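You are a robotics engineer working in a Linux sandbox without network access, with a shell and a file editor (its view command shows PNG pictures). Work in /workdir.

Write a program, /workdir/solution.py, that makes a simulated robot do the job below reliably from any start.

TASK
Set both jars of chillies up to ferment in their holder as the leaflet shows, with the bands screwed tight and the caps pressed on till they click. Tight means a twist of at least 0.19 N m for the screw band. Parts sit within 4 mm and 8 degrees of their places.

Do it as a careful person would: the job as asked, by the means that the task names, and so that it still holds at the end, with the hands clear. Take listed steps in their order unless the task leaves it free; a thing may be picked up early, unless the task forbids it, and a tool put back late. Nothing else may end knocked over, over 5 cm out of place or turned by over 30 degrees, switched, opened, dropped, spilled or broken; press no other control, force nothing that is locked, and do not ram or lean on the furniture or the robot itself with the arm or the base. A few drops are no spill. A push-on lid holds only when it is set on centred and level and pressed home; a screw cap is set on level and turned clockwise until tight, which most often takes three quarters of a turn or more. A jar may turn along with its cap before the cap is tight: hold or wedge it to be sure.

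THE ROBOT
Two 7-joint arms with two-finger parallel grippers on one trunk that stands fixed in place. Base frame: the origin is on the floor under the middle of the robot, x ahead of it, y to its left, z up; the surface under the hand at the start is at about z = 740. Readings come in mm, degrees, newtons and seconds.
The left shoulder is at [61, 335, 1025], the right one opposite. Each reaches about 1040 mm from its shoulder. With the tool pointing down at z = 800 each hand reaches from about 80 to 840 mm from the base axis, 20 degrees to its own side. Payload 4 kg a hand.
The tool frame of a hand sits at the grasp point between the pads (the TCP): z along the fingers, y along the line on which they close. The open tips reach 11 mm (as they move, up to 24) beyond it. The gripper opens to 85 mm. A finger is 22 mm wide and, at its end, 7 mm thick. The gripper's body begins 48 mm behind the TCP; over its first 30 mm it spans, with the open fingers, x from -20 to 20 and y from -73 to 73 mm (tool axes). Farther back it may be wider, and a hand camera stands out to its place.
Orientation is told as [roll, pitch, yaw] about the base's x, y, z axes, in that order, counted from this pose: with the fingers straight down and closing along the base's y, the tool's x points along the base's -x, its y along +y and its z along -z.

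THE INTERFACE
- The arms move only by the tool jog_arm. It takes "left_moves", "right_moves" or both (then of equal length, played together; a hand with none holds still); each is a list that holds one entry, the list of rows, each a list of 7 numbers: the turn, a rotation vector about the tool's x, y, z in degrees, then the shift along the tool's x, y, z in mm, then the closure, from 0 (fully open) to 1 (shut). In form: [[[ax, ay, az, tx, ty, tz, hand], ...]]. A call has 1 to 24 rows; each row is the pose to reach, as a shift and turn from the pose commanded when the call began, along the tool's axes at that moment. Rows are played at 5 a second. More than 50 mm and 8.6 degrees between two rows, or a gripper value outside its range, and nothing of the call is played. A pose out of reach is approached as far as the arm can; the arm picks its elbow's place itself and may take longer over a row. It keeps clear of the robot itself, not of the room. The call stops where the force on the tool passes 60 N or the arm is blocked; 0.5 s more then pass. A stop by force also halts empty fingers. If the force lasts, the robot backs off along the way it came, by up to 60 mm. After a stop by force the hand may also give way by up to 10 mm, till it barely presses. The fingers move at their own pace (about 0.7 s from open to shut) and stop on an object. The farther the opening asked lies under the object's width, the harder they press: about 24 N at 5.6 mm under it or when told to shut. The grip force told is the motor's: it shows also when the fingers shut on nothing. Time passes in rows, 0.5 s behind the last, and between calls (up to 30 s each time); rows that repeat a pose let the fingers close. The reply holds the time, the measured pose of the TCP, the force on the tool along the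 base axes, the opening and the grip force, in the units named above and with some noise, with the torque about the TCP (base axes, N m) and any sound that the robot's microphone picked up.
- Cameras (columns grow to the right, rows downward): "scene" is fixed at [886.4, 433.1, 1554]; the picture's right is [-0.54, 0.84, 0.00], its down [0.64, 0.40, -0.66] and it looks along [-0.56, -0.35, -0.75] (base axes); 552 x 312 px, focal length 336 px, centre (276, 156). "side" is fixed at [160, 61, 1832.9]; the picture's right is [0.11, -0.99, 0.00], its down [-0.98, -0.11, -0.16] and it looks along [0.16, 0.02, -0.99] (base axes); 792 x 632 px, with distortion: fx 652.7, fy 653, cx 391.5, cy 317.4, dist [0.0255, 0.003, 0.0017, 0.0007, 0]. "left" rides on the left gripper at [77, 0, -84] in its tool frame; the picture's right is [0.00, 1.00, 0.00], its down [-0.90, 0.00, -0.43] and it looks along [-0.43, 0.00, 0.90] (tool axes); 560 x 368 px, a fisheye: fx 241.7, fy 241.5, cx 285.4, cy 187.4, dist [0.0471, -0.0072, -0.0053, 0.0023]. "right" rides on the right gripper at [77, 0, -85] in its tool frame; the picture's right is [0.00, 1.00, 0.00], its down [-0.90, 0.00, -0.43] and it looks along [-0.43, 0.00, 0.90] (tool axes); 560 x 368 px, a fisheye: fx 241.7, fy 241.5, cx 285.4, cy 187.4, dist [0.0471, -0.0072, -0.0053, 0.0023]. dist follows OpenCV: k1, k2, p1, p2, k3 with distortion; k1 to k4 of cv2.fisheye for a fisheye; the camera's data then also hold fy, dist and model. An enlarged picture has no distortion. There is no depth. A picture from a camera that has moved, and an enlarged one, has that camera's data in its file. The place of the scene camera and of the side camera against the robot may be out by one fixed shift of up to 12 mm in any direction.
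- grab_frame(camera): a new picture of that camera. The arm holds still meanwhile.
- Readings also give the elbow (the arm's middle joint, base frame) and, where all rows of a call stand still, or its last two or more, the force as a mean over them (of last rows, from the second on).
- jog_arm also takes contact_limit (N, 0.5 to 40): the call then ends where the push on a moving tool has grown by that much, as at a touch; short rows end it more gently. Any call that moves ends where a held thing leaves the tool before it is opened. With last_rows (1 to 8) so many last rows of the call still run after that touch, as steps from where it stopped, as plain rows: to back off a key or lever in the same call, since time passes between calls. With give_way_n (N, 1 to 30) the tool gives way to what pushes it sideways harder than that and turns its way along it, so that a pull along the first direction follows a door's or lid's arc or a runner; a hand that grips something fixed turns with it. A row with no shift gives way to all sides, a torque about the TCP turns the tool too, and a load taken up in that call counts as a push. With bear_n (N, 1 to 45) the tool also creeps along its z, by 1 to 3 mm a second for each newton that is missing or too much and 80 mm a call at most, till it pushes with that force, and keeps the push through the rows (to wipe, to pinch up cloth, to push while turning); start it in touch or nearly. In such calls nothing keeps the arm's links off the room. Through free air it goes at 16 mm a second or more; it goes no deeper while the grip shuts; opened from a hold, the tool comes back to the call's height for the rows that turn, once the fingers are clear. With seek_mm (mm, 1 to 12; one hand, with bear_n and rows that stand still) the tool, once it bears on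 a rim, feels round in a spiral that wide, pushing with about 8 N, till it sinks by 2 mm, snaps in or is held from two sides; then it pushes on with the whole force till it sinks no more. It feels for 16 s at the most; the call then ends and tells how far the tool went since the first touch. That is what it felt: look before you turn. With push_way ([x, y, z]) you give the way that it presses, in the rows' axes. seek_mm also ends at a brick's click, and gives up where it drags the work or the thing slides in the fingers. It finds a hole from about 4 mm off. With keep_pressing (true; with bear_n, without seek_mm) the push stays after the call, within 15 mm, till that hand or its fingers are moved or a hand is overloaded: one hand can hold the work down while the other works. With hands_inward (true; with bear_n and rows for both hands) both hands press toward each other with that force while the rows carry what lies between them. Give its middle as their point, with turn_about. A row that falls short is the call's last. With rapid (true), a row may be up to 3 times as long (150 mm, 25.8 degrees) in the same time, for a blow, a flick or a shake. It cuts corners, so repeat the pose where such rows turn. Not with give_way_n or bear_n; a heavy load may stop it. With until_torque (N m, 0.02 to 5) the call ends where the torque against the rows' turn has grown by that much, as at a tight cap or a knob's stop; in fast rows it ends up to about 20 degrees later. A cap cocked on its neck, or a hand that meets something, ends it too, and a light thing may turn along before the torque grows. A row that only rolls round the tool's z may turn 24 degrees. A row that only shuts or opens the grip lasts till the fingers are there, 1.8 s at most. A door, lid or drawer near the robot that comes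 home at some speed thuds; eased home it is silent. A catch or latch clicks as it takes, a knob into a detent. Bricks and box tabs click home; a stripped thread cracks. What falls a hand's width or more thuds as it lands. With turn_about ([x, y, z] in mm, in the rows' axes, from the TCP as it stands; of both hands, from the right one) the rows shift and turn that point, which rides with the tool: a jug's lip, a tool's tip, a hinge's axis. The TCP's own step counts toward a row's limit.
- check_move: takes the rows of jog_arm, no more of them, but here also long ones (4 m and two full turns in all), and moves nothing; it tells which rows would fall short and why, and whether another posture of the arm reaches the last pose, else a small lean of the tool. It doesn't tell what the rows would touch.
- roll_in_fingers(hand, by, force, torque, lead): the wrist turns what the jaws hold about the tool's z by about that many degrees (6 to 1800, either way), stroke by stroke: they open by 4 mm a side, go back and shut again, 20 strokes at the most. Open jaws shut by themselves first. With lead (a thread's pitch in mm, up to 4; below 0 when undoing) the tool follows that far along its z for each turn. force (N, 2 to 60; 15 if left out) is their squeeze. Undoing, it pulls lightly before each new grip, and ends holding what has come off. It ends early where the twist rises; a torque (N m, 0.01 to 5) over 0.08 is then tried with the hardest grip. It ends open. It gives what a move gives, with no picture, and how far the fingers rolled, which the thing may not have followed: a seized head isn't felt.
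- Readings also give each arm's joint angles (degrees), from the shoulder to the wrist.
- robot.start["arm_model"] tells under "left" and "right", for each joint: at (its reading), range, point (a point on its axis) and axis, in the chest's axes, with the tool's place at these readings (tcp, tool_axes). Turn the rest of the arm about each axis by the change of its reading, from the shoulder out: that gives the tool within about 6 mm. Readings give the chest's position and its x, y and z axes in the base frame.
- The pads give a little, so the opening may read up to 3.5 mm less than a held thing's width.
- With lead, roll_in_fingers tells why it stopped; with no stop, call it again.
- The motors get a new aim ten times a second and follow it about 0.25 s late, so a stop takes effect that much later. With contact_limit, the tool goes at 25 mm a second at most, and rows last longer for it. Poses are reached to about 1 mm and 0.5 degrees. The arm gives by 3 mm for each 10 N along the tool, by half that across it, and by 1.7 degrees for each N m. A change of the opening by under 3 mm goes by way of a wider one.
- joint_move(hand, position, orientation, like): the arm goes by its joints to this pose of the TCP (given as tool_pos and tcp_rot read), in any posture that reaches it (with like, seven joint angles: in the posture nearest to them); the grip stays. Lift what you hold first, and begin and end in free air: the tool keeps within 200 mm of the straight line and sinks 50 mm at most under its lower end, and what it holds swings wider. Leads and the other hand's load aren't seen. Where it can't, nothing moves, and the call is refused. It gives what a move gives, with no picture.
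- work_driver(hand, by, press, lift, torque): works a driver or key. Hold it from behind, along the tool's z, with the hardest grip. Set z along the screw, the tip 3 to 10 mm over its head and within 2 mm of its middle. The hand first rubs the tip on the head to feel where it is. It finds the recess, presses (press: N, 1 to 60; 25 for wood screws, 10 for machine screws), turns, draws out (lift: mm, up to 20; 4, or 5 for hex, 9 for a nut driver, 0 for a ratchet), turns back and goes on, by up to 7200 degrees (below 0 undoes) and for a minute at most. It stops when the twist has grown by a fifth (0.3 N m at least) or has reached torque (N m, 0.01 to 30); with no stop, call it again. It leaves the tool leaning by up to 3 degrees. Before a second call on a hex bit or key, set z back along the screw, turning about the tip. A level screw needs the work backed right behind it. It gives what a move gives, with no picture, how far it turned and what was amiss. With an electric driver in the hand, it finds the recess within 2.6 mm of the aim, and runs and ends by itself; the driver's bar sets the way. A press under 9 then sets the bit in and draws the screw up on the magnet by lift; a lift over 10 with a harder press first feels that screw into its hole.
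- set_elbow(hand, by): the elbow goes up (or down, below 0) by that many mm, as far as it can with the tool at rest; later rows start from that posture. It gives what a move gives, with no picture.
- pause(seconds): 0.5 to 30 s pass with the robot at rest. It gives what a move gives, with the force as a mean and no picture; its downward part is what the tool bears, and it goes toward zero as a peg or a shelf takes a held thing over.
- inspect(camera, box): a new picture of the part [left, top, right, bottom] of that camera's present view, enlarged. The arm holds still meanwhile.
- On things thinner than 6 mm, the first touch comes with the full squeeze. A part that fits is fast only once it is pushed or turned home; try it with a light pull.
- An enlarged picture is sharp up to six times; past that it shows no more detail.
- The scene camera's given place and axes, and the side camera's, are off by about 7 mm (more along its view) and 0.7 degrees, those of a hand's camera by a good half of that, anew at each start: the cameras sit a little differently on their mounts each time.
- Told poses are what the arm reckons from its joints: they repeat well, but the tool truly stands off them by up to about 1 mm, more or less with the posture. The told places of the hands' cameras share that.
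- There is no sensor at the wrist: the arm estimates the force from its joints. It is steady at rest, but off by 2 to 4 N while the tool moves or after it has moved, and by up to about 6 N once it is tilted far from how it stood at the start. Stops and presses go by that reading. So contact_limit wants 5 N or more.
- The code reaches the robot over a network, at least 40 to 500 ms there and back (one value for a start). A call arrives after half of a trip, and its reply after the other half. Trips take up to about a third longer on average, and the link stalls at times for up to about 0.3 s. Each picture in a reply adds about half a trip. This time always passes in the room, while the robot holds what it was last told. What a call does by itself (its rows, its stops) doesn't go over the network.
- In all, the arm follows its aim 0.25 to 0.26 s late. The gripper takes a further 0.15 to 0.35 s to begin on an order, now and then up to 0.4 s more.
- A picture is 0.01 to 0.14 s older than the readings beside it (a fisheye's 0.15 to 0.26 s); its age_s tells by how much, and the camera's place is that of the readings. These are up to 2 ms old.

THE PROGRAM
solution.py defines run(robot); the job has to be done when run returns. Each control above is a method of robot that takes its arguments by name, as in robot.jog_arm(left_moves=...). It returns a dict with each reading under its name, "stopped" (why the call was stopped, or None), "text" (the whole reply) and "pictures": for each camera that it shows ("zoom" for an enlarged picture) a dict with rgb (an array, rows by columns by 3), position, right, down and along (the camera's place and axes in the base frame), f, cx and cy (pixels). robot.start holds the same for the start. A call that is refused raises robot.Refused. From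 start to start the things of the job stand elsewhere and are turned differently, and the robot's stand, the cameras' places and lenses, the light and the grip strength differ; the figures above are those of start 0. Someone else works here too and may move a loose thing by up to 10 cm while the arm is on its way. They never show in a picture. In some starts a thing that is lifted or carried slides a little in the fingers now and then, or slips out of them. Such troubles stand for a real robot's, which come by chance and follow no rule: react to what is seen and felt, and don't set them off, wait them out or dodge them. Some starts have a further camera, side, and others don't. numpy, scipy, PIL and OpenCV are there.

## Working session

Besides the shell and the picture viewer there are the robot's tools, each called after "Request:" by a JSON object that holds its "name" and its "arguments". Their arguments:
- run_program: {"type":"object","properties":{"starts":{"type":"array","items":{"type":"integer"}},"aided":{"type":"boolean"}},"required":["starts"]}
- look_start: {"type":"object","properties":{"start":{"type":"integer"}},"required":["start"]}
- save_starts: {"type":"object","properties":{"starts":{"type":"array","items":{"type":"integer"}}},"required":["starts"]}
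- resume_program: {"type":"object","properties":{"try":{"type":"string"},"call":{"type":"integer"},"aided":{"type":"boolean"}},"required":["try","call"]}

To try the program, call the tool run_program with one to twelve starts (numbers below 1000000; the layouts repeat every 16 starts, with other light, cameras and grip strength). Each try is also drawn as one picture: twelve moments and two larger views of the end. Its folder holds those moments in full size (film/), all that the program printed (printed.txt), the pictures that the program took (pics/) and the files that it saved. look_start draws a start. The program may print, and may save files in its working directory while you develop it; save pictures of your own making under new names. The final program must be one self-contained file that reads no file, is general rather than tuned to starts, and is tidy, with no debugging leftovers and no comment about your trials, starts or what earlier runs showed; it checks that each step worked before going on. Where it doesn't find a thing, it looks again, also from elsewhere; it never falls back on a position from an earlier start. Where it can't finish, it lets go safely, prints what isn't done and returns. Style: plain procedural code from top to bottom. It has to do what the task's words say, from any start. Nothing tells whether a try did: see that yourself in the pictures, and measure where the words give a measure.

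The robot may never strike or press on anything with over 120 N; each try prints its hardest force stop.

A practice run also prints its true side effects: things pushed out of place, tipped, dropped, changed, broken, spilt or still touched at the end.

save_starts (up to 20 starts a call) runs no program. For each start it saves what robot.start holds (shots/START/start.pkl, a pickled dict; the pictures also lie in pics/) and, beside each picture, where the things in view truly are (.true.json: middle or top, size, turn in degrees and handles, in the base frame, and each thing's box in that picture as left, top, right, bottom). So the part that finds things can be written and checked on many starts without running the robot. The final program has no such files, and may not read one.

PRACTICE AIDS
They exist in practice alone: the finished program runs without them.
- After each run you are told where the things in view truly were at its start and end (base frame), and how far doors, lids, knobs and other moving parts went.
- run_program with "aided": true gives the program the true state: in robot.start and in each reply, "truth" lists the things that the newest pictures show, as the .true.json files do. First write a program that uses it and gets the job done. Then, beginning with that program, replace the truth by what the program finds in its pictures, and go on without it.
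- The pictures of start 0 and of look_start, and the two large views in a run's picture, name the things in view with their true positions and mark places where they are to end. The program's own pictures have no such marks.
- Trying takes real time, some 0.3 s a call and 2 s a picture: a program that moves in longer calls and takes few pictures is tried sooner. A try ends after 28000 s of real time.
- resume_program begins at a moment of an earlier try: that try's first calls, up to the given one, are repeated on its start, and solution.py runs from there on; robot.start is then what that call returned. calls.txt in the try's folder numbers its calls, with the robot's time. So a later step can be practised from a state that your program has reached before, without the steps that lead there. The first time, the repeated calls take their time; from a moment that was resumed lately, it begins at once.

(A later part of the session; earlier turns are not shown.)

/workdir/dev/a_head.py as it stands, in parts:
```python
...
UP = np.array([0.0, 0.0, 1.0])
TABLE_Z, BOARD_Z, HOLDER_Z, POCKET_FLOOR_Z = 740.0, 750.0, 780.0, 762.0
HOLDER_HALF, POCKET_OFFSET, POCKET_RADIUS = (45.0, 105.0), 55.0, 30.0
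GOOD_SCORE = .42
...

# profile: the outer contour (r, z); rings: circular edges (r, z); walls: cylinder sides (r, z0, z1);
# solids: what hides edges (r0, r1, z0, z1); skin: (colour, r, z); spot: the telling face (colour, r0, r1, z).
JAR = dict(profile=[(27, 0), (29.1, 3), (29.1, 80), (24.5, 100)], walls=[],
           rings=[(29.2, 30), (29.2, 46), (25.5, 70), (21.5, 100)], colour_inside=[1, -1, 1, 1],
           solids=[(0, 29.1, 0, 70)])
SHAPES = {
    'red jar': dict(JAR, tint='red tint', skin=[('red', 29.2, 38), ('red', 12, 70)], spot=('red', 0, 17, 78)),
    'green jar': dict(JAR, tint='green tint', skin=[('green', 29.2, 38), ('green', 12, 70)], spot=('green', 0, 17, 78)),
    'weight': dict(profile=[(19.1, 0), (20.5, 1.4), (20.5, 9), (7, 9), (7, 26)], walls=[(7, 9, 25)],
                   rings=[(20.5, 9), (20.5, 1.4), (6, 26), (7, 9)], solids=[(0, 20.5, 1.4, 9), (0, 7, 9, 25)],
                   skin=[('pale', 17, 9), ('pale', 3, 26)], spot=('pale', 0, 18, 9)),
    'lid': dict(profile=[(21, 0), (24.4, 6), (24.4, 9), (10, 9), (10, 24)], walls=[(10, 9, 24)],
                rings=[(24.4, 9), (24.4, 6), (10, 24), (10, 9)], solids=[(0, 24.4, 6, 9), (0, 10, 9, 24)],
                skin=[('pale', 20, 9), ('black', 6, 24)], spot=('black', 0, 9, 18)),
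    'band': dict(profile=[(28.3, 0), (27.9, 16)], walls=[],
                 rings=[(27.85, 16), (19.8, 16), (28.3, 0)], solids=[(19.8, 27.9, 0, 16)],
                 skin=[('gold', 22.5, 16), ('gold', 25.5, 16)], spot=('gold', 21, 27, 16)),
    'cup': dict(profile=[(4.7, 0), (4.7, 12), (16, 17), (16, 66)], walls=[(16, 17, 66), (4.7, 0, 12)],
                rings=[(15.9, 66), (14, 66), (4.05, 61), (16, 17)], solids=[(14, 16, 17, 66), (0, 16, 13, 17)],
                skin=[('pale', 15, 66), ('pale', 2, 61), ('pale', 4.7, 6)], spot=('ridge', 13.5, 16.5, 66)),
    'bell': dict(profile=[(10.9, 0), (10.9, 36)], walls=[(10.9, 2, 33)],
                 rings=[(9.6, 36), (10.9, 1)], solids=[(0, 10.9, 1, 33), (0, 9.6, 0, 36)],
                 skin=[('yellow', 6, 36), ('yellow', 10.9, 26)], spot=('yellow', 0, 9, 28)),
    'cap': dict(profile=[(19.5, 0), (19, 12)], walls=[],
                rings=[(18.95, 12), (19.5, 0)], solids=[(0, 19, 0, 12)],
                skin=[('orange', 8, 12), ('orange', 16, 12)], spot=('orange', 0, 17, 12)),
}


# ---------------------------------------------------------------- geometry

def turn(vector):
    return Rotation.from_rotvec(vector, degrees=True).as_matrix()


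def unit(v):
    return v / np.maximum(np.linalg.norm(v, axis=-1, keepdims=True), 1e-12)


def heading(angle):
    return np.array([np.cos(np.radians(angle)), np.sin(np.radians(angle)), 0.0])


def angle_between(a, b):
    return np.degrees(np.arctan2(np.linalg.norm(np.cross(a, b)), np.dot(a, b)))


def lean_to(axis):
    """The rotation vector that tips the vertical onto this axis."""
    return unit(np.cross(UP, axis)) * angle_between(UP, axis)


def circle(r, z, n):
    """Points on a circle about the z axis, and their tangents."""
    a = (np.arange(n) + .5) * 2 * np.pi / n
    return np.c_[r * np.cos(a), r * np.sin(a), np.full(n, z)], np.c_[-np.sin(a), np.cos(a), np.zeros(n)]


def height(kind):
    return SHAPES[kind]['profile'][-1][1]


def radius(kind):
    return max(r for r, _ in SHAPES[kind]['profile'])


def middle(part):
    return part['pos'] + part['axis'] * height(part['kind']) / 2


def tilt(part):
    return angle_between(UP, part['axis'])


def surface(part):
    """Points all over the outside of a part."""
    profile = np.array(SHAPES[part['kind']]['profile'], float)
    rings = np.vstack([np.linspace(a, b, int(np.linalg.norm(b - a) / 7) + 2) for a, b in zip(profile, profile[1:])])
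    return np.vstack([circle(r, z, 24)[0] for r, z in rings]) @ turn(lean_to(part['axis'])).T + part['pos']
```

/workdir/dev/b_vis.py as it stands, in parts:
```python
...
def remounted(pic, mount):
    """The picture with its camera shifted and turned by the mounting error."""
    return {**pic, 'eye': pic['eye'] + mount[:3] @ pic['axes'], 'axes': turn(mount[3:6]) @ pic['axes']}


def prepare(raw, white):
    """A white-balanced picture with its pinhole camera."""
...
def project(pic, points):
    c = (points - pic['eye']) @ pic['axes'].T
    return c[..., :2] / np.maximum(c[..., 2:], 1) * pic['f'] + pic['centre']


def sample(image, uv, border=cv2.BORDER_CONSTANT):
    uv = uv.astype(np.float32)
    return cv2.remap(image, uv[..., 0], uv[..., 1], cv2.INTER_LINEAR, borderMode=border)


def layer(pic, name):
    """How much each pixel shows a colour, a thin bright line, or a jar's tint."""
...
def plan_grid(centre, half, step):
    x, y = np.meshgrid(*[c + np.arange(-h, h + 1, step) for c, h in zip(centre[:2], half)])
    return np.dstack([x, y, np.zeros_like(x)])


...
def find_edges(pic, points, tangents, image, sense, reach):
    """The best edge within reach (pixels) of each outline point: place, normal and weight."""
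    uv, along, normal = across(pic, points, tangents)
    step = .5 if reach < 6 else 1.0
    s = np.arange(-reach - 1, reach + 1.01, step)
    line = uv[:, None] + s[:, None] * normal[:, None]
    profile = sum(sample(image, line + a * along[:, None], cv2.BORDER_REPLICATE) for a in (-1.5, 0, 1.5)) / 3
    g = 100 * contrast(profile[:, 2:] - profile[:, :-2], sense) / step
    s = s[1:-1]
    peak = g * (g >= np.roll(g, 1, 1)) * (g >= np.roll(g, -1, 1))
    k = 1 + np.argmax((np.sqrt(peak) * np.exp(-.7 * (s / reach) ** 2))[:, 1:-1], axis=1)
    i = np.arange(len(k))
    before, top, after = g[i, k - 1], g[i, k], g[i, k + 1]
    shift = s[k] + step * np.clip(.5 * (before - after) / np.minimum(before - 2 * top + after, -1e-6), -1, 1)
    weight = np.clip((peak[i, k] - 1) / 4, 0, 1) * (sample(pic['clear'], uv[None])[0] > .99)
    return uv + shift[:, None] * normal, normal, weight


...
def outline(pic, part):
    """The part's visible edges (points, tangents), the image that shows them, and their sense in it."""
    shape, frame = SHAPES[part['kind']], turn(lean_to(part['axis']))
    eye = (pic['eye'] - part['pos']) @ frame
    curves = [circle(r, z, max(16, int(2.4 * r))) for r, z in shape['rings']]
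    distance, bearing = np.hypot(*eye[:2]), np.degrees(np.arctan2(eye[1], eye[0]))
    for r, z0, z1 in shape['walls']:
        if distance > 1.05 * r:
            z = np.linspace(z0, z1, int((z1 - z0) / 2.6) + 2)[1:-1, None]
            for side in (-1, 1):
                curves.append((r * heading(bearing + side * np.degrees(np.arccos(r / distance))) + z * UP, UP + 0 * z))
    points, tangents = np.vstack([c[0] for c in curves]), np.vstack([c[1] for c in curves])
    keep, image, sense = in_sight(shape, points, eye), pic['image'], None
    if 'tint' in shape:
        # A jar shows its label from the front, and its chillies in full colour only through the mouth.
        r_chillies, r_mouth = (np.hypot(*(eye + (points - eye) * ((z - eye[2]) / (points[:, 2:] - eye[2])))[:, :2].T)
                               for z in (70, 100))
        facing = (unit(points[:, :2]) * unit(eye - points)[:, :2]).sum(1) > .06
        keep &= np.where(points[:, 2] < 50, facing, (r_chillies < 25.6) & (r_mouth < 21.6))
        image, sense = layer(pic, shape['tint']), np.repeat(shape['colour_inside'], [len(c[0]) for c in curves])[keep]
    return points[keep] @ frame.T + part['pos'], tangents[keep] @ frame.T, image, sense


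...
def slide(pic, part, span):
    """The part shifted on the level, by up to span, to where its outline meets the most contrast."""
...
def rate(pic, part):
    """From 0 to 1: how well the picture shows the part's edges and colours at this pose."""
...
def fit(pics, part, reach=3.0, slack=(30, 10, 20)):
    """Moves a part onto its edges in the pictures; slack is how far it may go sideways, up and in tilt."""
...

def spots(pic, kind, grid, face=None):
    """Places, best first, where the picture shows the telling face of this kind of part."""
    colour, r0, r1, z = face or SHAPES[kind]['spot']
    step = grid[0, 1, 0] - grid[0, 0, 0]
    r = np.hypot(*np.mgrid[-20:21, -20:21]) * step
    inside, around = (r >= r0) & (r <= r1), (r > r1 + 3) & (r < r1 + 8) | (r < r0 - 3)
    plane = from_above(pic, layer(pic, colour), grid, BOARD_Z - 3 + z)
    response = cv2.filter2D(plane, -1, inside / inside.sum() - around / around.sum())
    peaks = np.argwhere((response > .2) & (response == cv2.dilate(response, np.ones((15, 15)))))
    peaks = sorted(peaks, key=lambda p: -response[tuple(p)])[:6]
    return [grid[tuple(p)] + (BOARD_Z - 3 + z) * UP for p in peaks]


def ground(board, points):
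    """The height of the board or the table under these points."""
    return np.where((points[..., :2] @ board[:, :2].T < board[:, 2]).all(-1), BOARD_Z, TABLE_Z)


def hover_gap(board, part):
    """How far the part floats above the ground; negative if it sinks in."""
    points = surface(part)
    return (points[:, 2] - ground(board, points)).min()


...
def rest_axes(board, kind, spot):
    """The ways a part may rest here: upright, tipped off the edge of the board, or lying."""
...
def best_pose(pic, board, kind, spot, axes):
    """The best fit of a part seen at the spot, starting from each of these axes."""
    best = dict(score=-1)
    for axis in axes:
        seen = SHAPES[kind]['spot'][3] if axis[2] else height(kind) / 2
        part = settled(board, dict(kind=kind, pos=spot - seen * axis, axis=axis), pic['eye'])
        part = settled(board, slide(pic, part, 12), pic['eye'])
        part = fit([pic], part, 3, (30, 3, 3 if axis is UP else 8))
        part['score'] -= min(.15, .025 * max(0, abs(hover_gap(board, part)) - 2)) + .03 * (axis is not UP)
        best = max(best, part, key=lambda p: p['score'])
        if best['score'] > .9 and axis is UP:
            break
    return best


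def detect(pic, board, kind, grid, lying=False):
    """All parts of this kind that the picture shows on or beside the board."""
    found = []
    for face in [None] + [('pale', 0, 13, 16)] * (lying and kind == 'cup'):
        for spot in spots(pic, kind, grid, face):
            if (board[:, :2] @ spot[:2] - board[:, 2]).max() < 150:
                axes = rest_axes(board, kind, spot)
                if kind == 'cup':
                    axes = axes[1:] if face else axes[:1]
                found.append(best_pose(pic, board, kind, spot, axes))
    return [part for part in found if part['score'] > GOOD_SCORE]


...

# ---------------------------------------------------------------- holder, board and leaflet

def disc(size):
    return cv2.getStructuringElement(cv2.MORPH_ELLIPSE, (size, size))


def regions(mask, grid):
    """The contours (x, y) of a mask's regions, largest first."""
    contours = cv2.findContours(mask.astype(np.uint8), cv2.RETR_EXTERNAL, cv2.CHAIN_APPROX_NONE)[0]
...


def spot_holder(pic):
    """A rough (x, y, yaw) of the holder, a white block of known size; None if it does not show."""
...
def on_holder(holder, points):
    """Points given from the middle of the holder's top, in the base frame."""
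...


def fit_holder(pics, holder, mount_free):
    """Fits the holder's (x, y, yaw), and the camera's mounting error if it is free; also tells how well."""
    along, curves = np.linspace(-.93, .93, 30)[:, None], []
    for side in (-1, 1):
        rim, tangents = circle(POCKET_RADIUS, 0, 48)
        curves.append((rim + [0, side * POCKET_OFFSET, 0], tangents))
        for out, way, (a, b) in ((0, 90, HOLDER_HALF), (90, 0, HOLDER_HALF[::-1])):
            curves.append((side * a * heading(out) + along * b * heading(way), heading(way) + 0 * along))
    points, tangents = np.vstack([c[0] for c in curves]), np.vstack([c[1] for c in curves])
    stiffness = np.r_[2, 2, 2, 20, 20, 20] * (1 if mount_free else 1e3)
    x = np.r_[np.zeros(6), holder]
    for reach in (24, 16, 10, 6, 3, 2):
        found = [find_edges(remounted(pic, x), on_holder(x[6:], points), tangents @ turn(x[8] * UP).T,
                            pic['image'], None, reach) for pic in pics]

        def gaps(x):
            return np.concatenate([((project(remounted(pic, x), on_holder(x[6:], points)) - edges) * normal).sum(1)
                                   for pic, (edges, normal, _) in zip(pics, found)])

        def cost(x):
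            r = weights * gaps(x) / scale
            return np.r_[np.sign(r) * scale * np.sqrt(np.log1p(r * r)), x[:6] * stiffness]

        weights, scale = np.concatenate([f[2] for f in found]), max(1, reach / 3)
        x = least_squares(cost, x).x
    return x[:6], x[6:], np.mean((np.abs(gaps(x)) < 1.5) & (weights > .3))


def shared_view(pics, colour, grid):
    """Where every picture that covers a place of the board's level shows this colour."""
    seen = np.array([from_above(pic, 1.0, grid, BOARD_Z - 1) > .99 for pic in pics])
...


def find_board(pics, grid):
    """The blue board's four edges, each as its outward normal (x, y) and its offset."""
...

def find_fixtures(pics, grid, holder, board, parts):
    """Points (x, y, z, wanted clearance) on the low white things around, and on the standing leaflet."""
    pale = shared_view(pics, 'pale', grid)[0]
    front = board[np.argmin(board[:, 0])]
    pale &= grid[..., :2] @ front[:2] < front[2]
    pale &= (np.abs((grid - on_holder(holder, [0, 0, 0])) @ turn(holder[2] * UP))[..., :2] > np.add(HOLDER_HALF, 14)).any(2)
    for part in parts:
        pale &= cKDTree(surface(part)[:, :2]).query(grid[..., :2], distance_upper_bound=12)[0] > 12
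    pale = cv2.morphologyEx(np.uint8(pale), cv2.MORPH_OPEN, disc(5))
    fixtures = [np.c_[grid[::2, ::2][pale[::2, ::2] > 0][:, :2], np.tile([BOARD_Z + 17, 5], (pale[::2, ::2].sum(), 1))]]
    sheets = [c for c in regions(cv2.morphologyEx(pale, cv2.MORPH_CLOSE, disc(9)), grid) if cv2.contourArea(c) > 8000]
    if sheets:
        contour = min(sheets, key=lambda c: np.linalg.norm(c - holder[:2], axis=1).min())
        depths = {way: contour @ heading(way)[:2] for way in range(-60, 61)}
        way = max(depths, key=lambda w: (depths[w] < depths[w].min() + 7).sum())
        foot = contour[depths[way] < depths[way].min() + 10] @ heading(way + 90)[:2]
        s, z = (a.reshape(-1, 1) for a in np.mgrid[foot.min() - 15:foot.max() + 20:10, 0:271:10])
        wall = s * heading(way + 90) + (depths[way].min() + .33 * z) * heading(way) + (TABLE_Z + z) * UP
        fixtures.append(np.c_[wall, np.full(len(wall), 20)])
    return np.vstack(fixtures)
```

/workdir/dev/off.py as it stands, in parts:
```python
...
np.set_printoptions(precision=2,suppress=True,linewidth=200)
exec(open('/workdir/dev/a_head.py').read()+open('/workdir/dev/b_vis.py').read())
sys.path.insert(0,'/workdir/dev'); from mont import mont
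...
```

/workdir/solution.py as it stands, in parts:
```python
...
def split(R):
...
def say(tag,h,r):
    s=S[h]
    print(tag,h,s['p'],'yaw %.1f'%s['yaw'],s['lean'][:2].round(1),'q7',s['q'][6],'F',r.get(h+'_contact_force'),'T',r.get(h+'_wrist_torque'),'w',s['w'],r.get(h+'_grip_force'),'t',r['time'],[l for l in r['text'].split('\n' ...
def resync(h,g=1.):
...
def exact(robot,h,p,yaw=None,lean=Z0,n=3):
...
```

View /tmp/m.png

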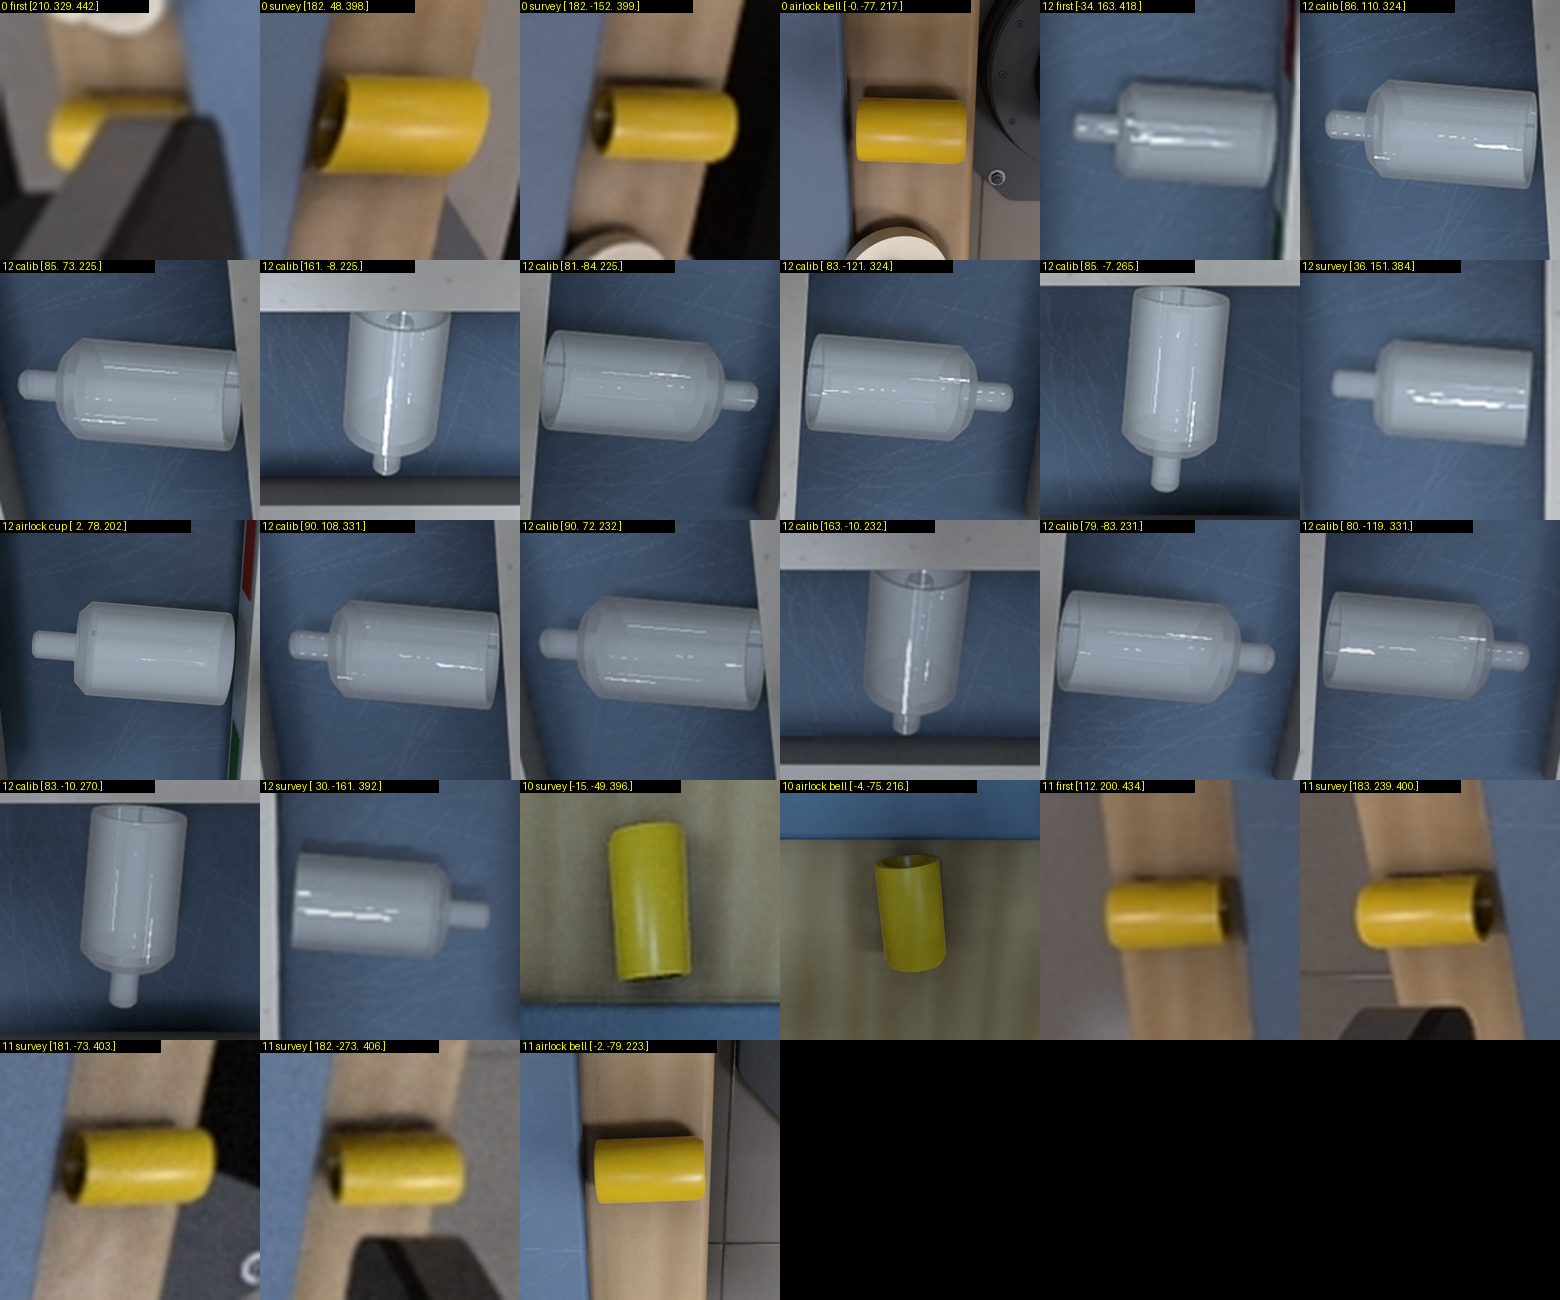

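```bash
cd /workdir; python3 - <<'E'
import re
a=open('dev/a_head.py').read()
i=a.index('# profile: the outer'); j=a.index('# ---------------------------------------------------------------- geometry')
a=a[:i]+'''# profile: the outer contour (r, z); rings: circular edges (r, z); walls: cylinder sides (r, z0, z1);
# solids: what hides edges (r0, r1, z0, z1); skin: (colour, r, z); spot: the telling face (colour, r0, r1, z);
# grip: the width there and the fingertips' height; seat: the height of its foot over the pocket's floor.
JAR = dict(profile=[(27, 0), (29.1, 3), (29.1, 80), (24.5, 100)], walls=[], solids=[(0, 29.1, 0, 70)],
           rings=[(29.2, 30), (29.2, 46), (25.5, 70), (21.5, 100)], colour_inside=[1, -1, 1, 1],
           grip=(58, 45), seat=0)
SHAPES = {
    'red jar': dict(JAR, tint='red tint', skin=[('red', 29.2, 38), ('red', 12, 70)], spot=('red', 0, 17, 78)),
    'green jar': dict(JAR, tint='green tint', skin=[('green', 29.2, 38), ('green', 12, 70)], spot=('green', 0, 17, 78)),
    'weight': dict(profile=[(19.1, 0), (20.5, 1.4), (20.5, 9), (7, 9), (7, 26)], walls=[(7, 9, 25)],
                   rings=[(20.5, 9), (20.5, 1.4), (6, 26), (7, 9)], solids=[(0, 20.5, 1.4, 9), (0, 7, 9, 25)],
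                   skin=[('pale', 17, 9), ('pale', 3, 26)], spot=('pale', 0, 18, 9), grip=(14, 16), seat=70),
    'lid': dict(profile=[(21, 0), (24.4, 6), (24.4, 9), (10, 9), (10, 24)], walls=[(10, 9, 24)],
                rings=[(24.4, 9), (24.4, 6), (10, 24), (10, 9)], solids=[(0, 24.4, 6, 9), (0, 10, 9, 24)],
                skin=[('pale', 20, 9), ('black', 6, 24)], spot=('black', 0, 9, 18), grip=(20, 12), seat=94),
    'grommet': dict(profile=[(10, 9), (10, 24)], walls=[(10, 9, 24)], rings=[(10, 24), (10, 9)],
                    solids=[(0, 10, 9, 24)], skin=[('black', 7, 24)]),
    'band': dict(profile=[(28.3, 0), (27.9, 16)], walls=[],
                 rings=[(27.85, 16), (19.8, 16), (28.3, 0)], solids=[(19.8, 27.9, 0, 16)],
                 skin=[('gold', 22.5, 16), ('gold', 25.5, 16)], spot=('gold', 21, 27, 16), grip=(56, 3), seat=96),
    'cup': dict(profile=[(4.7, 0), (4.7, 12), (16, 17), (16, 66)], walls=[(16, 17, 66), (4.7, 0, 12)],
                rings=[(15.9, 66), (14, 66), (4.05, 61), (16, 17)], solids=[(14, 16, 17, 66), (0, 16, 13, 17)],
                skin=[('pale', 15, 66), ('pale', 2, 61), ('pale', 4.7, 6)], spot=('ridge', 13.5, 16.5, 66),
                grip=(32, 44), seat=103),
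    'bell': dict(profile=[(10.9, 0), (10.9, 36)], walls=[(10.9, 2, 33)],
                 rings=[(9.6, 36), (10.9, 1)], solids=[(0, 10.9, 1, 33), (0, 9.6, 0, 36)],
                 skin=[('yellow', 6, 36), ('yellow', 10.9, 26)], spot=('yellow', 0, 9, 28), grip=(22, 24), seat=130),
    'cap': dict(profile=[(19.5, 0), (19, 12)], walls=[],
                rings=[(18.95, 12), (19.5, 0)], solids=[(0, 19, 0, 12)],
                skin=[('orange', 8, 12), ('orange', 16, 12)], spot=('orange', 0, 17, 12), grip=(39, 3), seat=160),
}
ON_EACH_JAR = ['weight', 'lid', 'band', 'cup', 'bell', 'cap']


class Mishap(Exception):
    """A step did not go as meant."""


'''+a[j:]
a=a.replace('''def angle_between(a, b):''','''def bearing(v):
    return np.degrees(np.arctan2(v[1], v[0]))


def angle_between(a, b):''')
a=a.replace('''def middle(part):
    return part['pos'] + part['axis'] * height(part['kind']) / 2
''','''def middle(part):
    return part['pos'] + part['axis'] * height(part['kind']) / 2


def top(part):
    return part['pos'] + part['axis'] * height(part['kind'])
''')
open('dev/a_head.py','w').write(a)

b=open('dev/b_vis.py').read()
b=b.replace('''    distance, bearing = np.hypot(*eye[:2]), np.degrees(np.arctan2(eye[1], eye[0]))
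''','''    distance = np.hypot(*eye[:2])
''').replace('''                curves.append((r * heading(bearing + side * np.degrees(np.arccos(r / distance))) + z * UP, UP + 0 * z))
''','''                way = bearing(eye) + side * np.degrees(np.arccos(r / distance))
                curves.append((r * heading(way) + z * UP, UP + 0 * z))
''').replace("before, top, after = g[i, k - 1], g[i, k], g[i, k + 1]","before, crest, after = g[i, k - 1], g[i, k], g[i, k + 1]").replace("before - 2 * top + after","before - 2 * crest + after")
b=b.replace('''def spots(pic, kind, grid, face=None):
    """Places, best first, where the picture shows the telling face of this kind of part."""
    colour, r0, r1, z = face or SHAPES[kind]['spot']
''','''def spots(pic, face, grid, allowed):
    """Places, best first, where the picture shows this face of a part."""
    colour, r0, r1, z = face
''').replace("peaks = np.argwhere((response > .2) &","peaks = np.argwhere(allowed & (response > .2) &")
b=b.replace('''        if best['score'] > .9 and axis is UP:
            break
''','''        if best['score'] > .9 and axis is UP and kind == 'bell':
            break
''')
i=b.index('def detect('); j=b.index('# ---------------------------------------------------------------- holder, board')
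b=b[:i]+'''def open_ground(world, grid):
    """Where loose parts can be: on or beside the board, but not on the holder or the leaflet."""
    board, leaflet = world['board'], world['leaflet']
    allowed = ((grid[..., :2] @ board[:, :2].T - board[:, 2]).max(-1) < 150) & off_holder(world['holder'], grid, 0)
    if leaflet:
        depth, across_it = grid @ heading(leaflet['way']), grid @ heading(leaflet['way'] + 90)
        allowed &= (depth < leaflet['foot']) | (across_it < leaflet['ends'][0]) | (across_it > leaflet['ends'][1])
    return allowed


def detect(pic, world, kind, grid, lying=False):
    """All parts of this kind that the picture shows on the ground; cups are sought standing or lying."""
    found = []
    for spot in spots(pic, ('pale', 0, 13, 16) if lying else SHAPES[kind]['spot'], grid, open_ground(world, grid)):
        axes = rest_axes(world['board'], kind, spot)
        if kind == 'cup':
            axes = axes[1:] if lying else axes[:1]
        found.append(best_pose(pic, world['board'], kind, spot, axes))
    return [part for part in found if part['score'] > GOOD_SCORE]


def overlap(a, b):
    return np.linalg.norm((middle(a) - middle(b))[:2]) < .7 * (radius(a['kind']) + radius(b['kind']))


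def strongest(candidates):
    """The best-rated parts that do not overlap, best first."""
    kept = []
    for part in sorted(candidates, key=lambda p: -p['score']):
        if not any(overlap(part, p) for p in kept):
            kept.append(part)
    return kept


'''+b[j:]
b=b.replace('''def fit_holder(pics, holder, mount_free):
    """Fits the holder's (x, y, yaw), and the camera's mounting error if it is free; also tells how well."""''','''def off_holder(holder, points, margin):
    return (np.abs((points - on_holder(holder, [0, 0, 0])) @ turn(holder[2] * UP))[..., :2] - HOLDER_HALF).max(-1) > margin


def fit_holder(pics, holder, reach, mount_free=False):
    """Fits the holder's (x, y, yaw) to edges within reach (pixels), and if asked the camera's mounting error."""''')
b=b.replace("    for reach in (24, 16, 10, 6, 3, 2):\n","    for near in [r for r in (24, 16, 10, 6, 3, 2) if r <= reach]:\n").replace("pic['image'], None, reach) for pic in pics]","pic['image'], None, near) for pic in pics]").replace("max(1, reach / 3)\n        x = least","max(1, near / 3)\n        x = least")
i=b.index('def find_fixtures(')
b=b[:i]+'''def find_leaflet(pics, grid, holder):
    """The standing leaflet's foot: the way it faces from the holder, its offset that way, and its two ends."""
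    pale = shared_view(pics, 'pale', grid)[0] & (grid[..., 0] > holder[0] + HOLDER_HALF[0] + 20)
    pale = cv2.morphologyEx(cv2.morphologyEx(np.uint8(pale), cv2.MORPH_OPEN, disc(5)), cv2.MORPH_CLOSE, disc(9))
    sheets = [contour for contour in regions(pale, grid) if cv2.contourArea(contour) > 8000]
    if not sheets:
        return None
    contour = min(sheets, key=lambda c: np.linalg.norm(c - holder[:2], axis=1).min())
    depths = {way: contour @ heading(way)[:2] for way in range(-45, 46)}
    lines = [(way, depths[way].min() + d) for way in depths for d in range(2, 60, 2)]
    way, foot = max(lines, key=lambda line: (np.abs(depths[line[0]] - line[1]) < 3).sum())
    along = contour[np.abs(depths[way] - foot) < 6] @ heading(way + 90)[:2]
    return dict(way=way, foot=foot - 2, ends=(along.min() - 15, along.max() + 15))


def find_fixtures(pics, grid, world):
    """Points (x, y, z, wanted clearance) on the low white things around, and on the leaflet."""
    front, leaflet = world['board'][np.argmin(world['board'][:, 0])], world['leaflet']
    pale = shared_view(pics, 'pale', grid)[0] & open_ground(world, grid) & off_holder(world['holder'], grid, 14)
    pale &= grid[..., :2] @ front[:2] < front[2]
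    for part in world['loose']:
        pale &= cKDTree(surface(part)[:, :2]).query(grid[..., :2], distance_upper_bound=12)[0] > 12
    pale = cv2.morphologyEx(np.uint8(pale), cv2.MORPH_OPEN, disc(5))
    fixtures = [with_margin(grid[::2, ::2][pale[::2, ::2] > 0] + (BOARD_Z + 17) * UP, 5)]
    if leaflet:
        s, z = (a.reshape(-1, 1) for a in np.mgrid[leaflet['ends'][0]:leaflet['ends'][1] + 5:10, 0:271:10])
        wall = s * heading(leaflet['way'] + 90) + (leaflet['foot'] + .33 * z) * heading(leaflet['way'])
        fixtures.append(with_margin(wall + (TABLE_Z + z) * UP, 16))
    return np.vstack(fixtures)


def with_margin(points, margin):
    return np.c_[points, np.full(len(points), margin)]


def red_side(pic, holder):
    """From -1 to 1: whether the labels on the holder's front put the red jar on the right or the left."""
    y, z = np.meshgrid(np.arange(35, 76, 2), np.arange(-20, -9, 2))
    votes = 0
    for side in (-1, 1):
        uv = project(pic, on_holder(holder, np.dstack([0 * y - HOLDER_HALF[0], side * y, z])))
        votes += side * (sample(layer(pic, 'red'), uv) - sample(layer(pic, 'green'), uv)).mean() / 2
    return votes

'''
open('dev/b_vis.py','w').write(b)
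E
cat > dev/c_arm.py <<'E'

# ---------------------------------------------------------------- the arms
# A hand's pose is (x, y, z, yaw, lean): fingers down, turned by yaw, then tipped by the rotation vector lean.

DOWN = np.diag([-1.0, 1.0, -1.0])
WRIST_LENGTH, WRIST_REACH, YAW_RANGE = 309.5, 715.0, 158.0
CAMERA_SIDE, CAMERA_BACK = 77.0, 84.5


def pose_of(pos, yaw, lean=(0, 0, 0)):
    return np.r_[pos, yaw, lean].astype(float)


def frame_of(pose):
    return turn(pose[4:]) @ turn(pose[3] * UP) @ DOWN


def shifted(pose, shift):
    return np.r_[pose[:3] + shift, pose[3:]]


def pose_from(pos, frame, near_yaw):
    lean = lean_to(-frame[:, 2])
    yaw = bearing((turn(lean).T @ frame @ DOWN)[:, 0])
    return pose_of(pos, yaw + 360 * round((near_yaw - yaw) / 360), lean)


def easy_yaw(arm, pos):
    """The yaw at which the last joint is in the middle of its range."""
    return bearing(pos - arm['shoulder']) - 180


def possible_yaw(arm, pos, yaw):
    easy = easy_yaw(arm, pos)
    return easy + np.clip((yaw - easy + 180) % 360 - 180, -YAW_RANGE, YAW_RANGE)


def wrist_offset(arm, pose):
    return pose[:3] - WRIST_LENGTH * frame_of(pose)[:, 2] - arm['shoulder']


def within_reach(arm, pose):
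    """The pose, drawn towards the shoulder on its level as far as the arm's length needs."""
    offset = wrist_offset(arm, pose)
    excess = np.hypot(*offset[:2]) - np.sqrt(WRIST_REACH ** 2 - offset[2] ** 2)
    return shifted(pose, -max(excess, 0) * heading(bearing(offset)))


def fingertip(width):
    """How far the fingertips reach beyond the TCP at this opening."""
    return np.sqrt(55 ** 2 - (width / 2 - 7) ** 2) - 31.1


def note(arm, reply):
    side = arm['side']
    frame = Rotation.from_euler('xyz', reply[side + '_tcp_rot'], degrees=True).as_matrix() @ DOWN
    arm.update(pose=pose_from(reply[side + '_tool_pos'], frame, arm['goal'][3]), width=reply[side + '_gripper_width'])


def new_arm(robot, side):
    start, camera = robot.start, robot.start['pictures'][side]
    pos = np.array(start[side + '_tool_pos'], float)
    arm = dict(robot=robot, side=side, sign=1 if side == 'left' else -1, camera=camera, opening=85, held=None,
               mount=np.zeros(6), white=np.full(3, 200.0), parked=False)
    arm['shoulder'] = np.array([61.0, 335.0 * arm['sign'], 1025.0])
    last_joint = start[side + '_joint angles'][6] * np.sign(start['arm_model'][side]['axis'][6][2])
    arm['goal'] = pose_of(pos, easy_yaw(arm, pos) + last_joint)
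    note(arm, start)
    frame = frame_of(arm['pose'])
    arm.update(goal=arm['pose'], eye=(camera['position'] - pos) @ frame,
               view=np.array([camera['right'], camera['down'], camera['along']]) @ frame)
    return arm


def path(start, waypoints, step=45, swing=8.3):
    """Poses through the waypoints in even steps, pausing for one step at each corner."""
    poses = []
    for end in waypoints:
        change = end - start
        n = max(np.linalg.norm(change[:3]) / step, (abs(change[3]) + np.linalg.norm(change[4:])) / swing)
        if n > 1e-3:
            poses += poses[-1:] + list(np.linspace(start, end, int(np.ceil(n)) + 1)[1:])
        start = end
    return poses or [start]


def rows_for(arm, poses):
    frame = frame_of(arm['goal'])
    rows = [[*Rotation.from_matrix(frame.T @ frame_of(pose)).as_rotvec(degrees=True),
             *((pose - arm['goal'])[:3] @ frame), 1 - arm['opening'] / 85] for pose in poses]
    return {arm['side'] + '_moves': [np.array(rows).tolist()]}


def reachable(arm, waypoints):
    poses = path(arm['goal'], waypoints)
    poses = [poses[int(i)] for i in np.linspace(0, len(poses) - 1, min(24, len(poses)))]
    return 'every row is in reach' in arm['robot'].check_move(**rows_for(arm, poses))['text']


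def move(arm, *waypoints, step=45, swing=8.3, hold=0, **options):
    """Goes through the waypoints and returns the last reply. Options are those of jog_arm."""
    poses = path(arm['goal'], waypoints, step, swing)
    poses += poses[-1:] * hold
    arm['parked'] = False
    while poses:
        batch, poses, before = poses[:24], poses[24:], arm['goal']
        reply = arm['robot'].jog_arm(**rows_for(arm, batch), **options)
        arm['goal'] = batch[-1]
        note(arm, reply)
        error, stopped = arm['pose'] - arm['goal'], reply['stopped'] or ''
        if stopped or 'bear_n' in options or np.linalg.norm(error[:3]) > 3:
            arm['goal'] = arm['pose']
        elif np.linalg.norm((arm['goal'] - before)[:3]) > 20 and not poses:
            arm['goal'] = arm['goal'] + .3 * error
        if arm['held'] and arm['width'] < SHAPES[arm['held']['kind']]['grip'][0] - 7:
            kind, arm['held'] = arm['held']['kind'], None
            raise Mishap(f'the {kind} slipped out of the fingers')
        if 'left the tool' in stopped:
            return move(arm, *waypoints, step=step, swing=swing, hold=hold, **options)
        if stopped and not options:
            raise Mishap(f"the {arm['side']} arm was stopped")
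        if stopped:
            break
        if poses and arm['goal'] is arm['pose'] and np.linalg.norm((poses[0] - arm['goal'])[:3]) > 49:
            raise Mishap(f"the {arm['side']} arm fell short")
    return reply


def set_fingers(arm, opening):
    arm['opening'] = min(opening, 85)
    move(arm, hold=1)


def carried(arm, pose=None):
    """The held part in the base frame, with the hand as it stands or at the given pose."""
    pose, held = arm['pose'] if pose is None else pose, arm['held']
    return dict(held, pos=pose[:3] + frame_of(pose) @ held['pos'], axis=frame_of(pose) @ held['axis'])


def in_hand(arm, part):
    frame = frame_of(arm['pose'])
    return dict(part, pos=(part['pos'] - arm['pose'][:3]) @ frame, axis=part['axis'] @ frame)


def hide(pic, points):
    cv2.fillConvexPoly(pic['clear'], cv2.convexHull(project(pic, points).astype(np.int32)), 0)


def snapshot(arm, point, half):
    """An enlarged picture from the hand of what lies within half (mm) of the point, with the fingers masked."""
    camera, pos, frame = arm['camera'], arm['pose'][:3], frame_of(arm['pose'])
    ray = arm['view'] @ ((point - pos) @ frame - arm['eye'])
    centre = [camera['cx'], camera['cy']] + unit(ray[:2]) * camera['f'] * np.radians(angle_between(UP, ray)) * 1.01
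    span, size = camera['f'] * np.arctan(half / np.linalg.norm(ray)), np.array(camera['rgb'].shape[1::-1])
    centre = np.clip(centre, 20, size - 20)
    box = np.r_[np.maximum(centre - span, 0), np.minimum(centre + span, size)].astype(int).tolist()
    raw = arm['robot'].inspect(camera=arm['side'], box=box)['pictures']['zoom']
    pic = remounted(prepare(raw, arm['white']), arm['mount'])
    inner, tip = arm['width'] / 2 - 1, fingertip(arm['width'])
    for side in (-1, 1):
        for half_width, thickness, end in ((12, 16, tip + 1), (20, 40, tip - 30)):
            corners = [[x, side * y, z] for x in (-half_width, half_width) for y in (inner, inner + thickness)
                       for z in (end, -60)]
            hide(pic, corners @ frame.T + pos)
    return pic


def view_pose(arm, point, yaw, distance, slant):
    """A pose from which the camera sees the point at this distance, so many degrees off the vertical."""
    yaw, slant = possible_yaw(arm, point, yaw), np.radians(slant)
    shift = (CAMERA_SIDE - distance * np.sin(slant)) * heading(yaw) + (distance * np.cos(slant) - CAMERA_BACK) * UP
    return within_reach(arm, pose_of(point + shift, yaw))


# ---------------------------------------------------------------- keeping clear

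def obstacles(world, but=None):
    """Points (x, y, z, wanted clearance) on everything that stands around, but for one part."""
    parts = [part for part in world['loose'] if not (but and overlap(part, but))]
    parts += [part for stack in world['stacks'] for part in stack['parts']]
    holder = on_holder(world['holder'], plan_grid((0, 0), HOLDER_HALF, 5).reshape(-1, 3))
    return np.vstack([world['fixtures'], with_margin(holder, 5)] + [with_margin(surface(part), 7) for part in parts])


def room(cloud, pose, opening, width, load=None):
    """The hand's least distance from the points, as a share of the clearance that each wants.

    The fingers sweep from the opening to the width; load holds the points of a held part in the tool frame.
    """
    x, y, z = ((cloud[:, :3] - pose[:3]) @ frame_of(pose)).T
    y, tip, outer = np.abs(y), fingertip(width), opening / 2
    blocks = [(np.abs(x) - 11, width / 2 - y, y - outer - 7, z - tip),
              (np.abs(x) - 9, width / 2 - y, y - outer - 13, z - tip + 7),
              (np.abs(x) - 16, y - outer - 24, z - tip + 36),
              (np.abs(x) - 20, y - 73, z + 45),
              (np.hypot(x, y) - 48, z + 72),
              (np.abs(x - 60) - 42, y - 28, z + 66)]
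    if load is not None:
        blocks.append((load[:, 0].min() - x, x - load[:, 0].max(), y - load[:, 1].max(), z - load[:, 2].max()))
    return (np.min([np.max(block, 0) for block in blocks], 0) / cloud[:, 3]).min()


def route(arm, world, pose):
    """Waypoints up, across and down to the pose, on the lowest level where hand and load are clear."""
    start, cloud = arm['goal'], obstacles(world) + [0, 0, 0, 12]
    load = surface(arm['held']) if arm['held'] else None
    width = arm['width'] if arm['held'] else max(arm['width'], arm['opening'])
    for z in max(start[2], pose[2]) + np.arange(0, 260, 13):
        a, b = (within_reach(arm, shifted(end, (z - end[2]) * UP)) for end in (start, pose))
        if z > 1080 or all(room(cloud, between, width, 0, load) > 1 for between in path(a, [b], 20, 12)):
            break
    return [a, b, pose]


def travel(arm, world, pose):
    move(arm, *route(arm, world, pose), step=35 if arm['held'] else 45, hold=2)
    if np.linalg.norm((arm['pose'] - pose)[:3]) > 8:
        raise Mishap(f"the {arm['side']} arm fell short")


def park(arm):
    if not arm['parked']:
        place, goal = np.array([300, 480 * arm['sign'], 1080]), arm['goal']
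        easy = easy_yaw(arm, place)
        move(arm, within_reach(arm, shifted(goal, max(1040 - goal[2], 0) * UP)),
             pose_of(place, np.clip(goal[3], easy - 120, easy + 120)))
        arm['parked'] = True


def make_way(arms, arm):
    for other in arms:
        if other is not arm:
            park(other)

E
cat > dev/d_task.py <<'E'

# ---------------------------------------------------------------- looking round

# Views of the board from either end: ahead of its middle, towards the hand's side, and the camera's side.
SURVEYS = [[(0, 100, 1), (0, 300, 1)], [(-90, 330, -1), (90, 150, -1)], [(70, 380, 1), (-70, 30, -1)]]


def find_holder(arm):
    for x, y in ((450, 100), (500, -80), (450, 280), (330, 60)):
        move(arm, within_reach(arm, pose_of([x, y, 1100], -90)), hold=2)
        holder = spot_holder(snapshot(arm, np.array([x + 70, y - 40, HOLDER_Z]), 400))
        if holder is not None:
            return holder
    raise Mishap('the holder is not to be seen')


def calibrate(arm, world):
    """Takes the camera's mounting error and its white from views of the holder; returns the view of its labels."""
    views = [(0, 290, 33), (-90, 330, 20), (-90, 225, 20), (-180, 225, 20), (-270, 225, 20), (-270, 330, 20)]
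    centre, pics = on_holder(world['holder'], [0, 0, 0]), {}
    for view in sorted(views, key=lambda v: abs(possible_yaw(arm, centre, v[0]) - arm['goal'][3] - 150 * -arm['sign'])):
        pose = view_pose(arm, centre, *view)
        move(arm, shifted(pose, max(arm['goal'][2] - pose[2], 0) * UP * (not pics)), pose, hold=2)
        pics[view] = snapshot(arm, centre, 125)
    mount, holder, quality = fit_holder(list(pics.values()), world['holder'], 24, mount_free=True)
    if quality < .4:
        raise Mishap("the holder's edges do not show")
    patch = on_holder(holder, circle(15, 0, 20)[0])[None]
    white = np.mean([np.median(sample(pic['image'], project(remounted(pic, mount), patch))[0], 0)
                     for pic in pics.values()], 0)
    arm.update(mount=mount, white=200 * white / white[1])
    world['holder'] = holder


def read_labels(arm, world):
    """The two stacks to be built, each with its side of the holder and its jar."""
    front = on_holder(world['holder'], [-HOLDER_HALF[0], 0, -15])
    for distance, slant in ((290, 28), (330, 38), (270, 20)):
        travel(arm, world, view_pose(arm, front, 0, distance, slant))
        votes = red_side(snapshot(arm, front, 110), world['holder'])
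        if abs(votes) > .1:
            side = np.sign(votes)
            return [dict(side=side, jar='red jar', parts=[]), dict(side=-side, jar='green jar', parts=[])]
    raise Mishap("the holder's labels cannot be read")


def still_loose(world):
    """How many parts of each kind are not yet in place."""
    placed = [part['kind'] for stack in world['stacks'] for part in stack['parts']]
    counts = {'red jar': 1, 'green jar': 1, **dict.fromkeys(ON_EACH_JAR, 2)}
    return {kind: n - placed.count(kind) for kind, n in counts.items() if n > placed.count(kind)}


def of_kind(parts, kind):
    return [part for part in parts if part['kind'] == kind]


def update_loose(world, pics, grid, known):
    """Adds what the pictures show to the known parts, and lists the best of them as the loose ones."""
    wanted = still_loose(world)
    parts = strongest(known + [part for pic in pics for kind in wanted for part in detect(pic, world, kind, grid)])
    if sum(tilt(cup) < 45 for cup in of_kind(parts, 'cup')) < wanted.get('cup', 0):
        parts = strongest(parts + [part for pic in pics for part in detect(pic, world, 'cup', grid, lying=True)])
    world['loose'] = [part for part in parts if not any(overlap(part, p) for p in of_kind(world['mirages'], part['kind']))]


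def survey_pictures(arm, world, views):
    pics = []
    for ahead, aside, camera_side in sorted(views, key=lambda view: view[1]):
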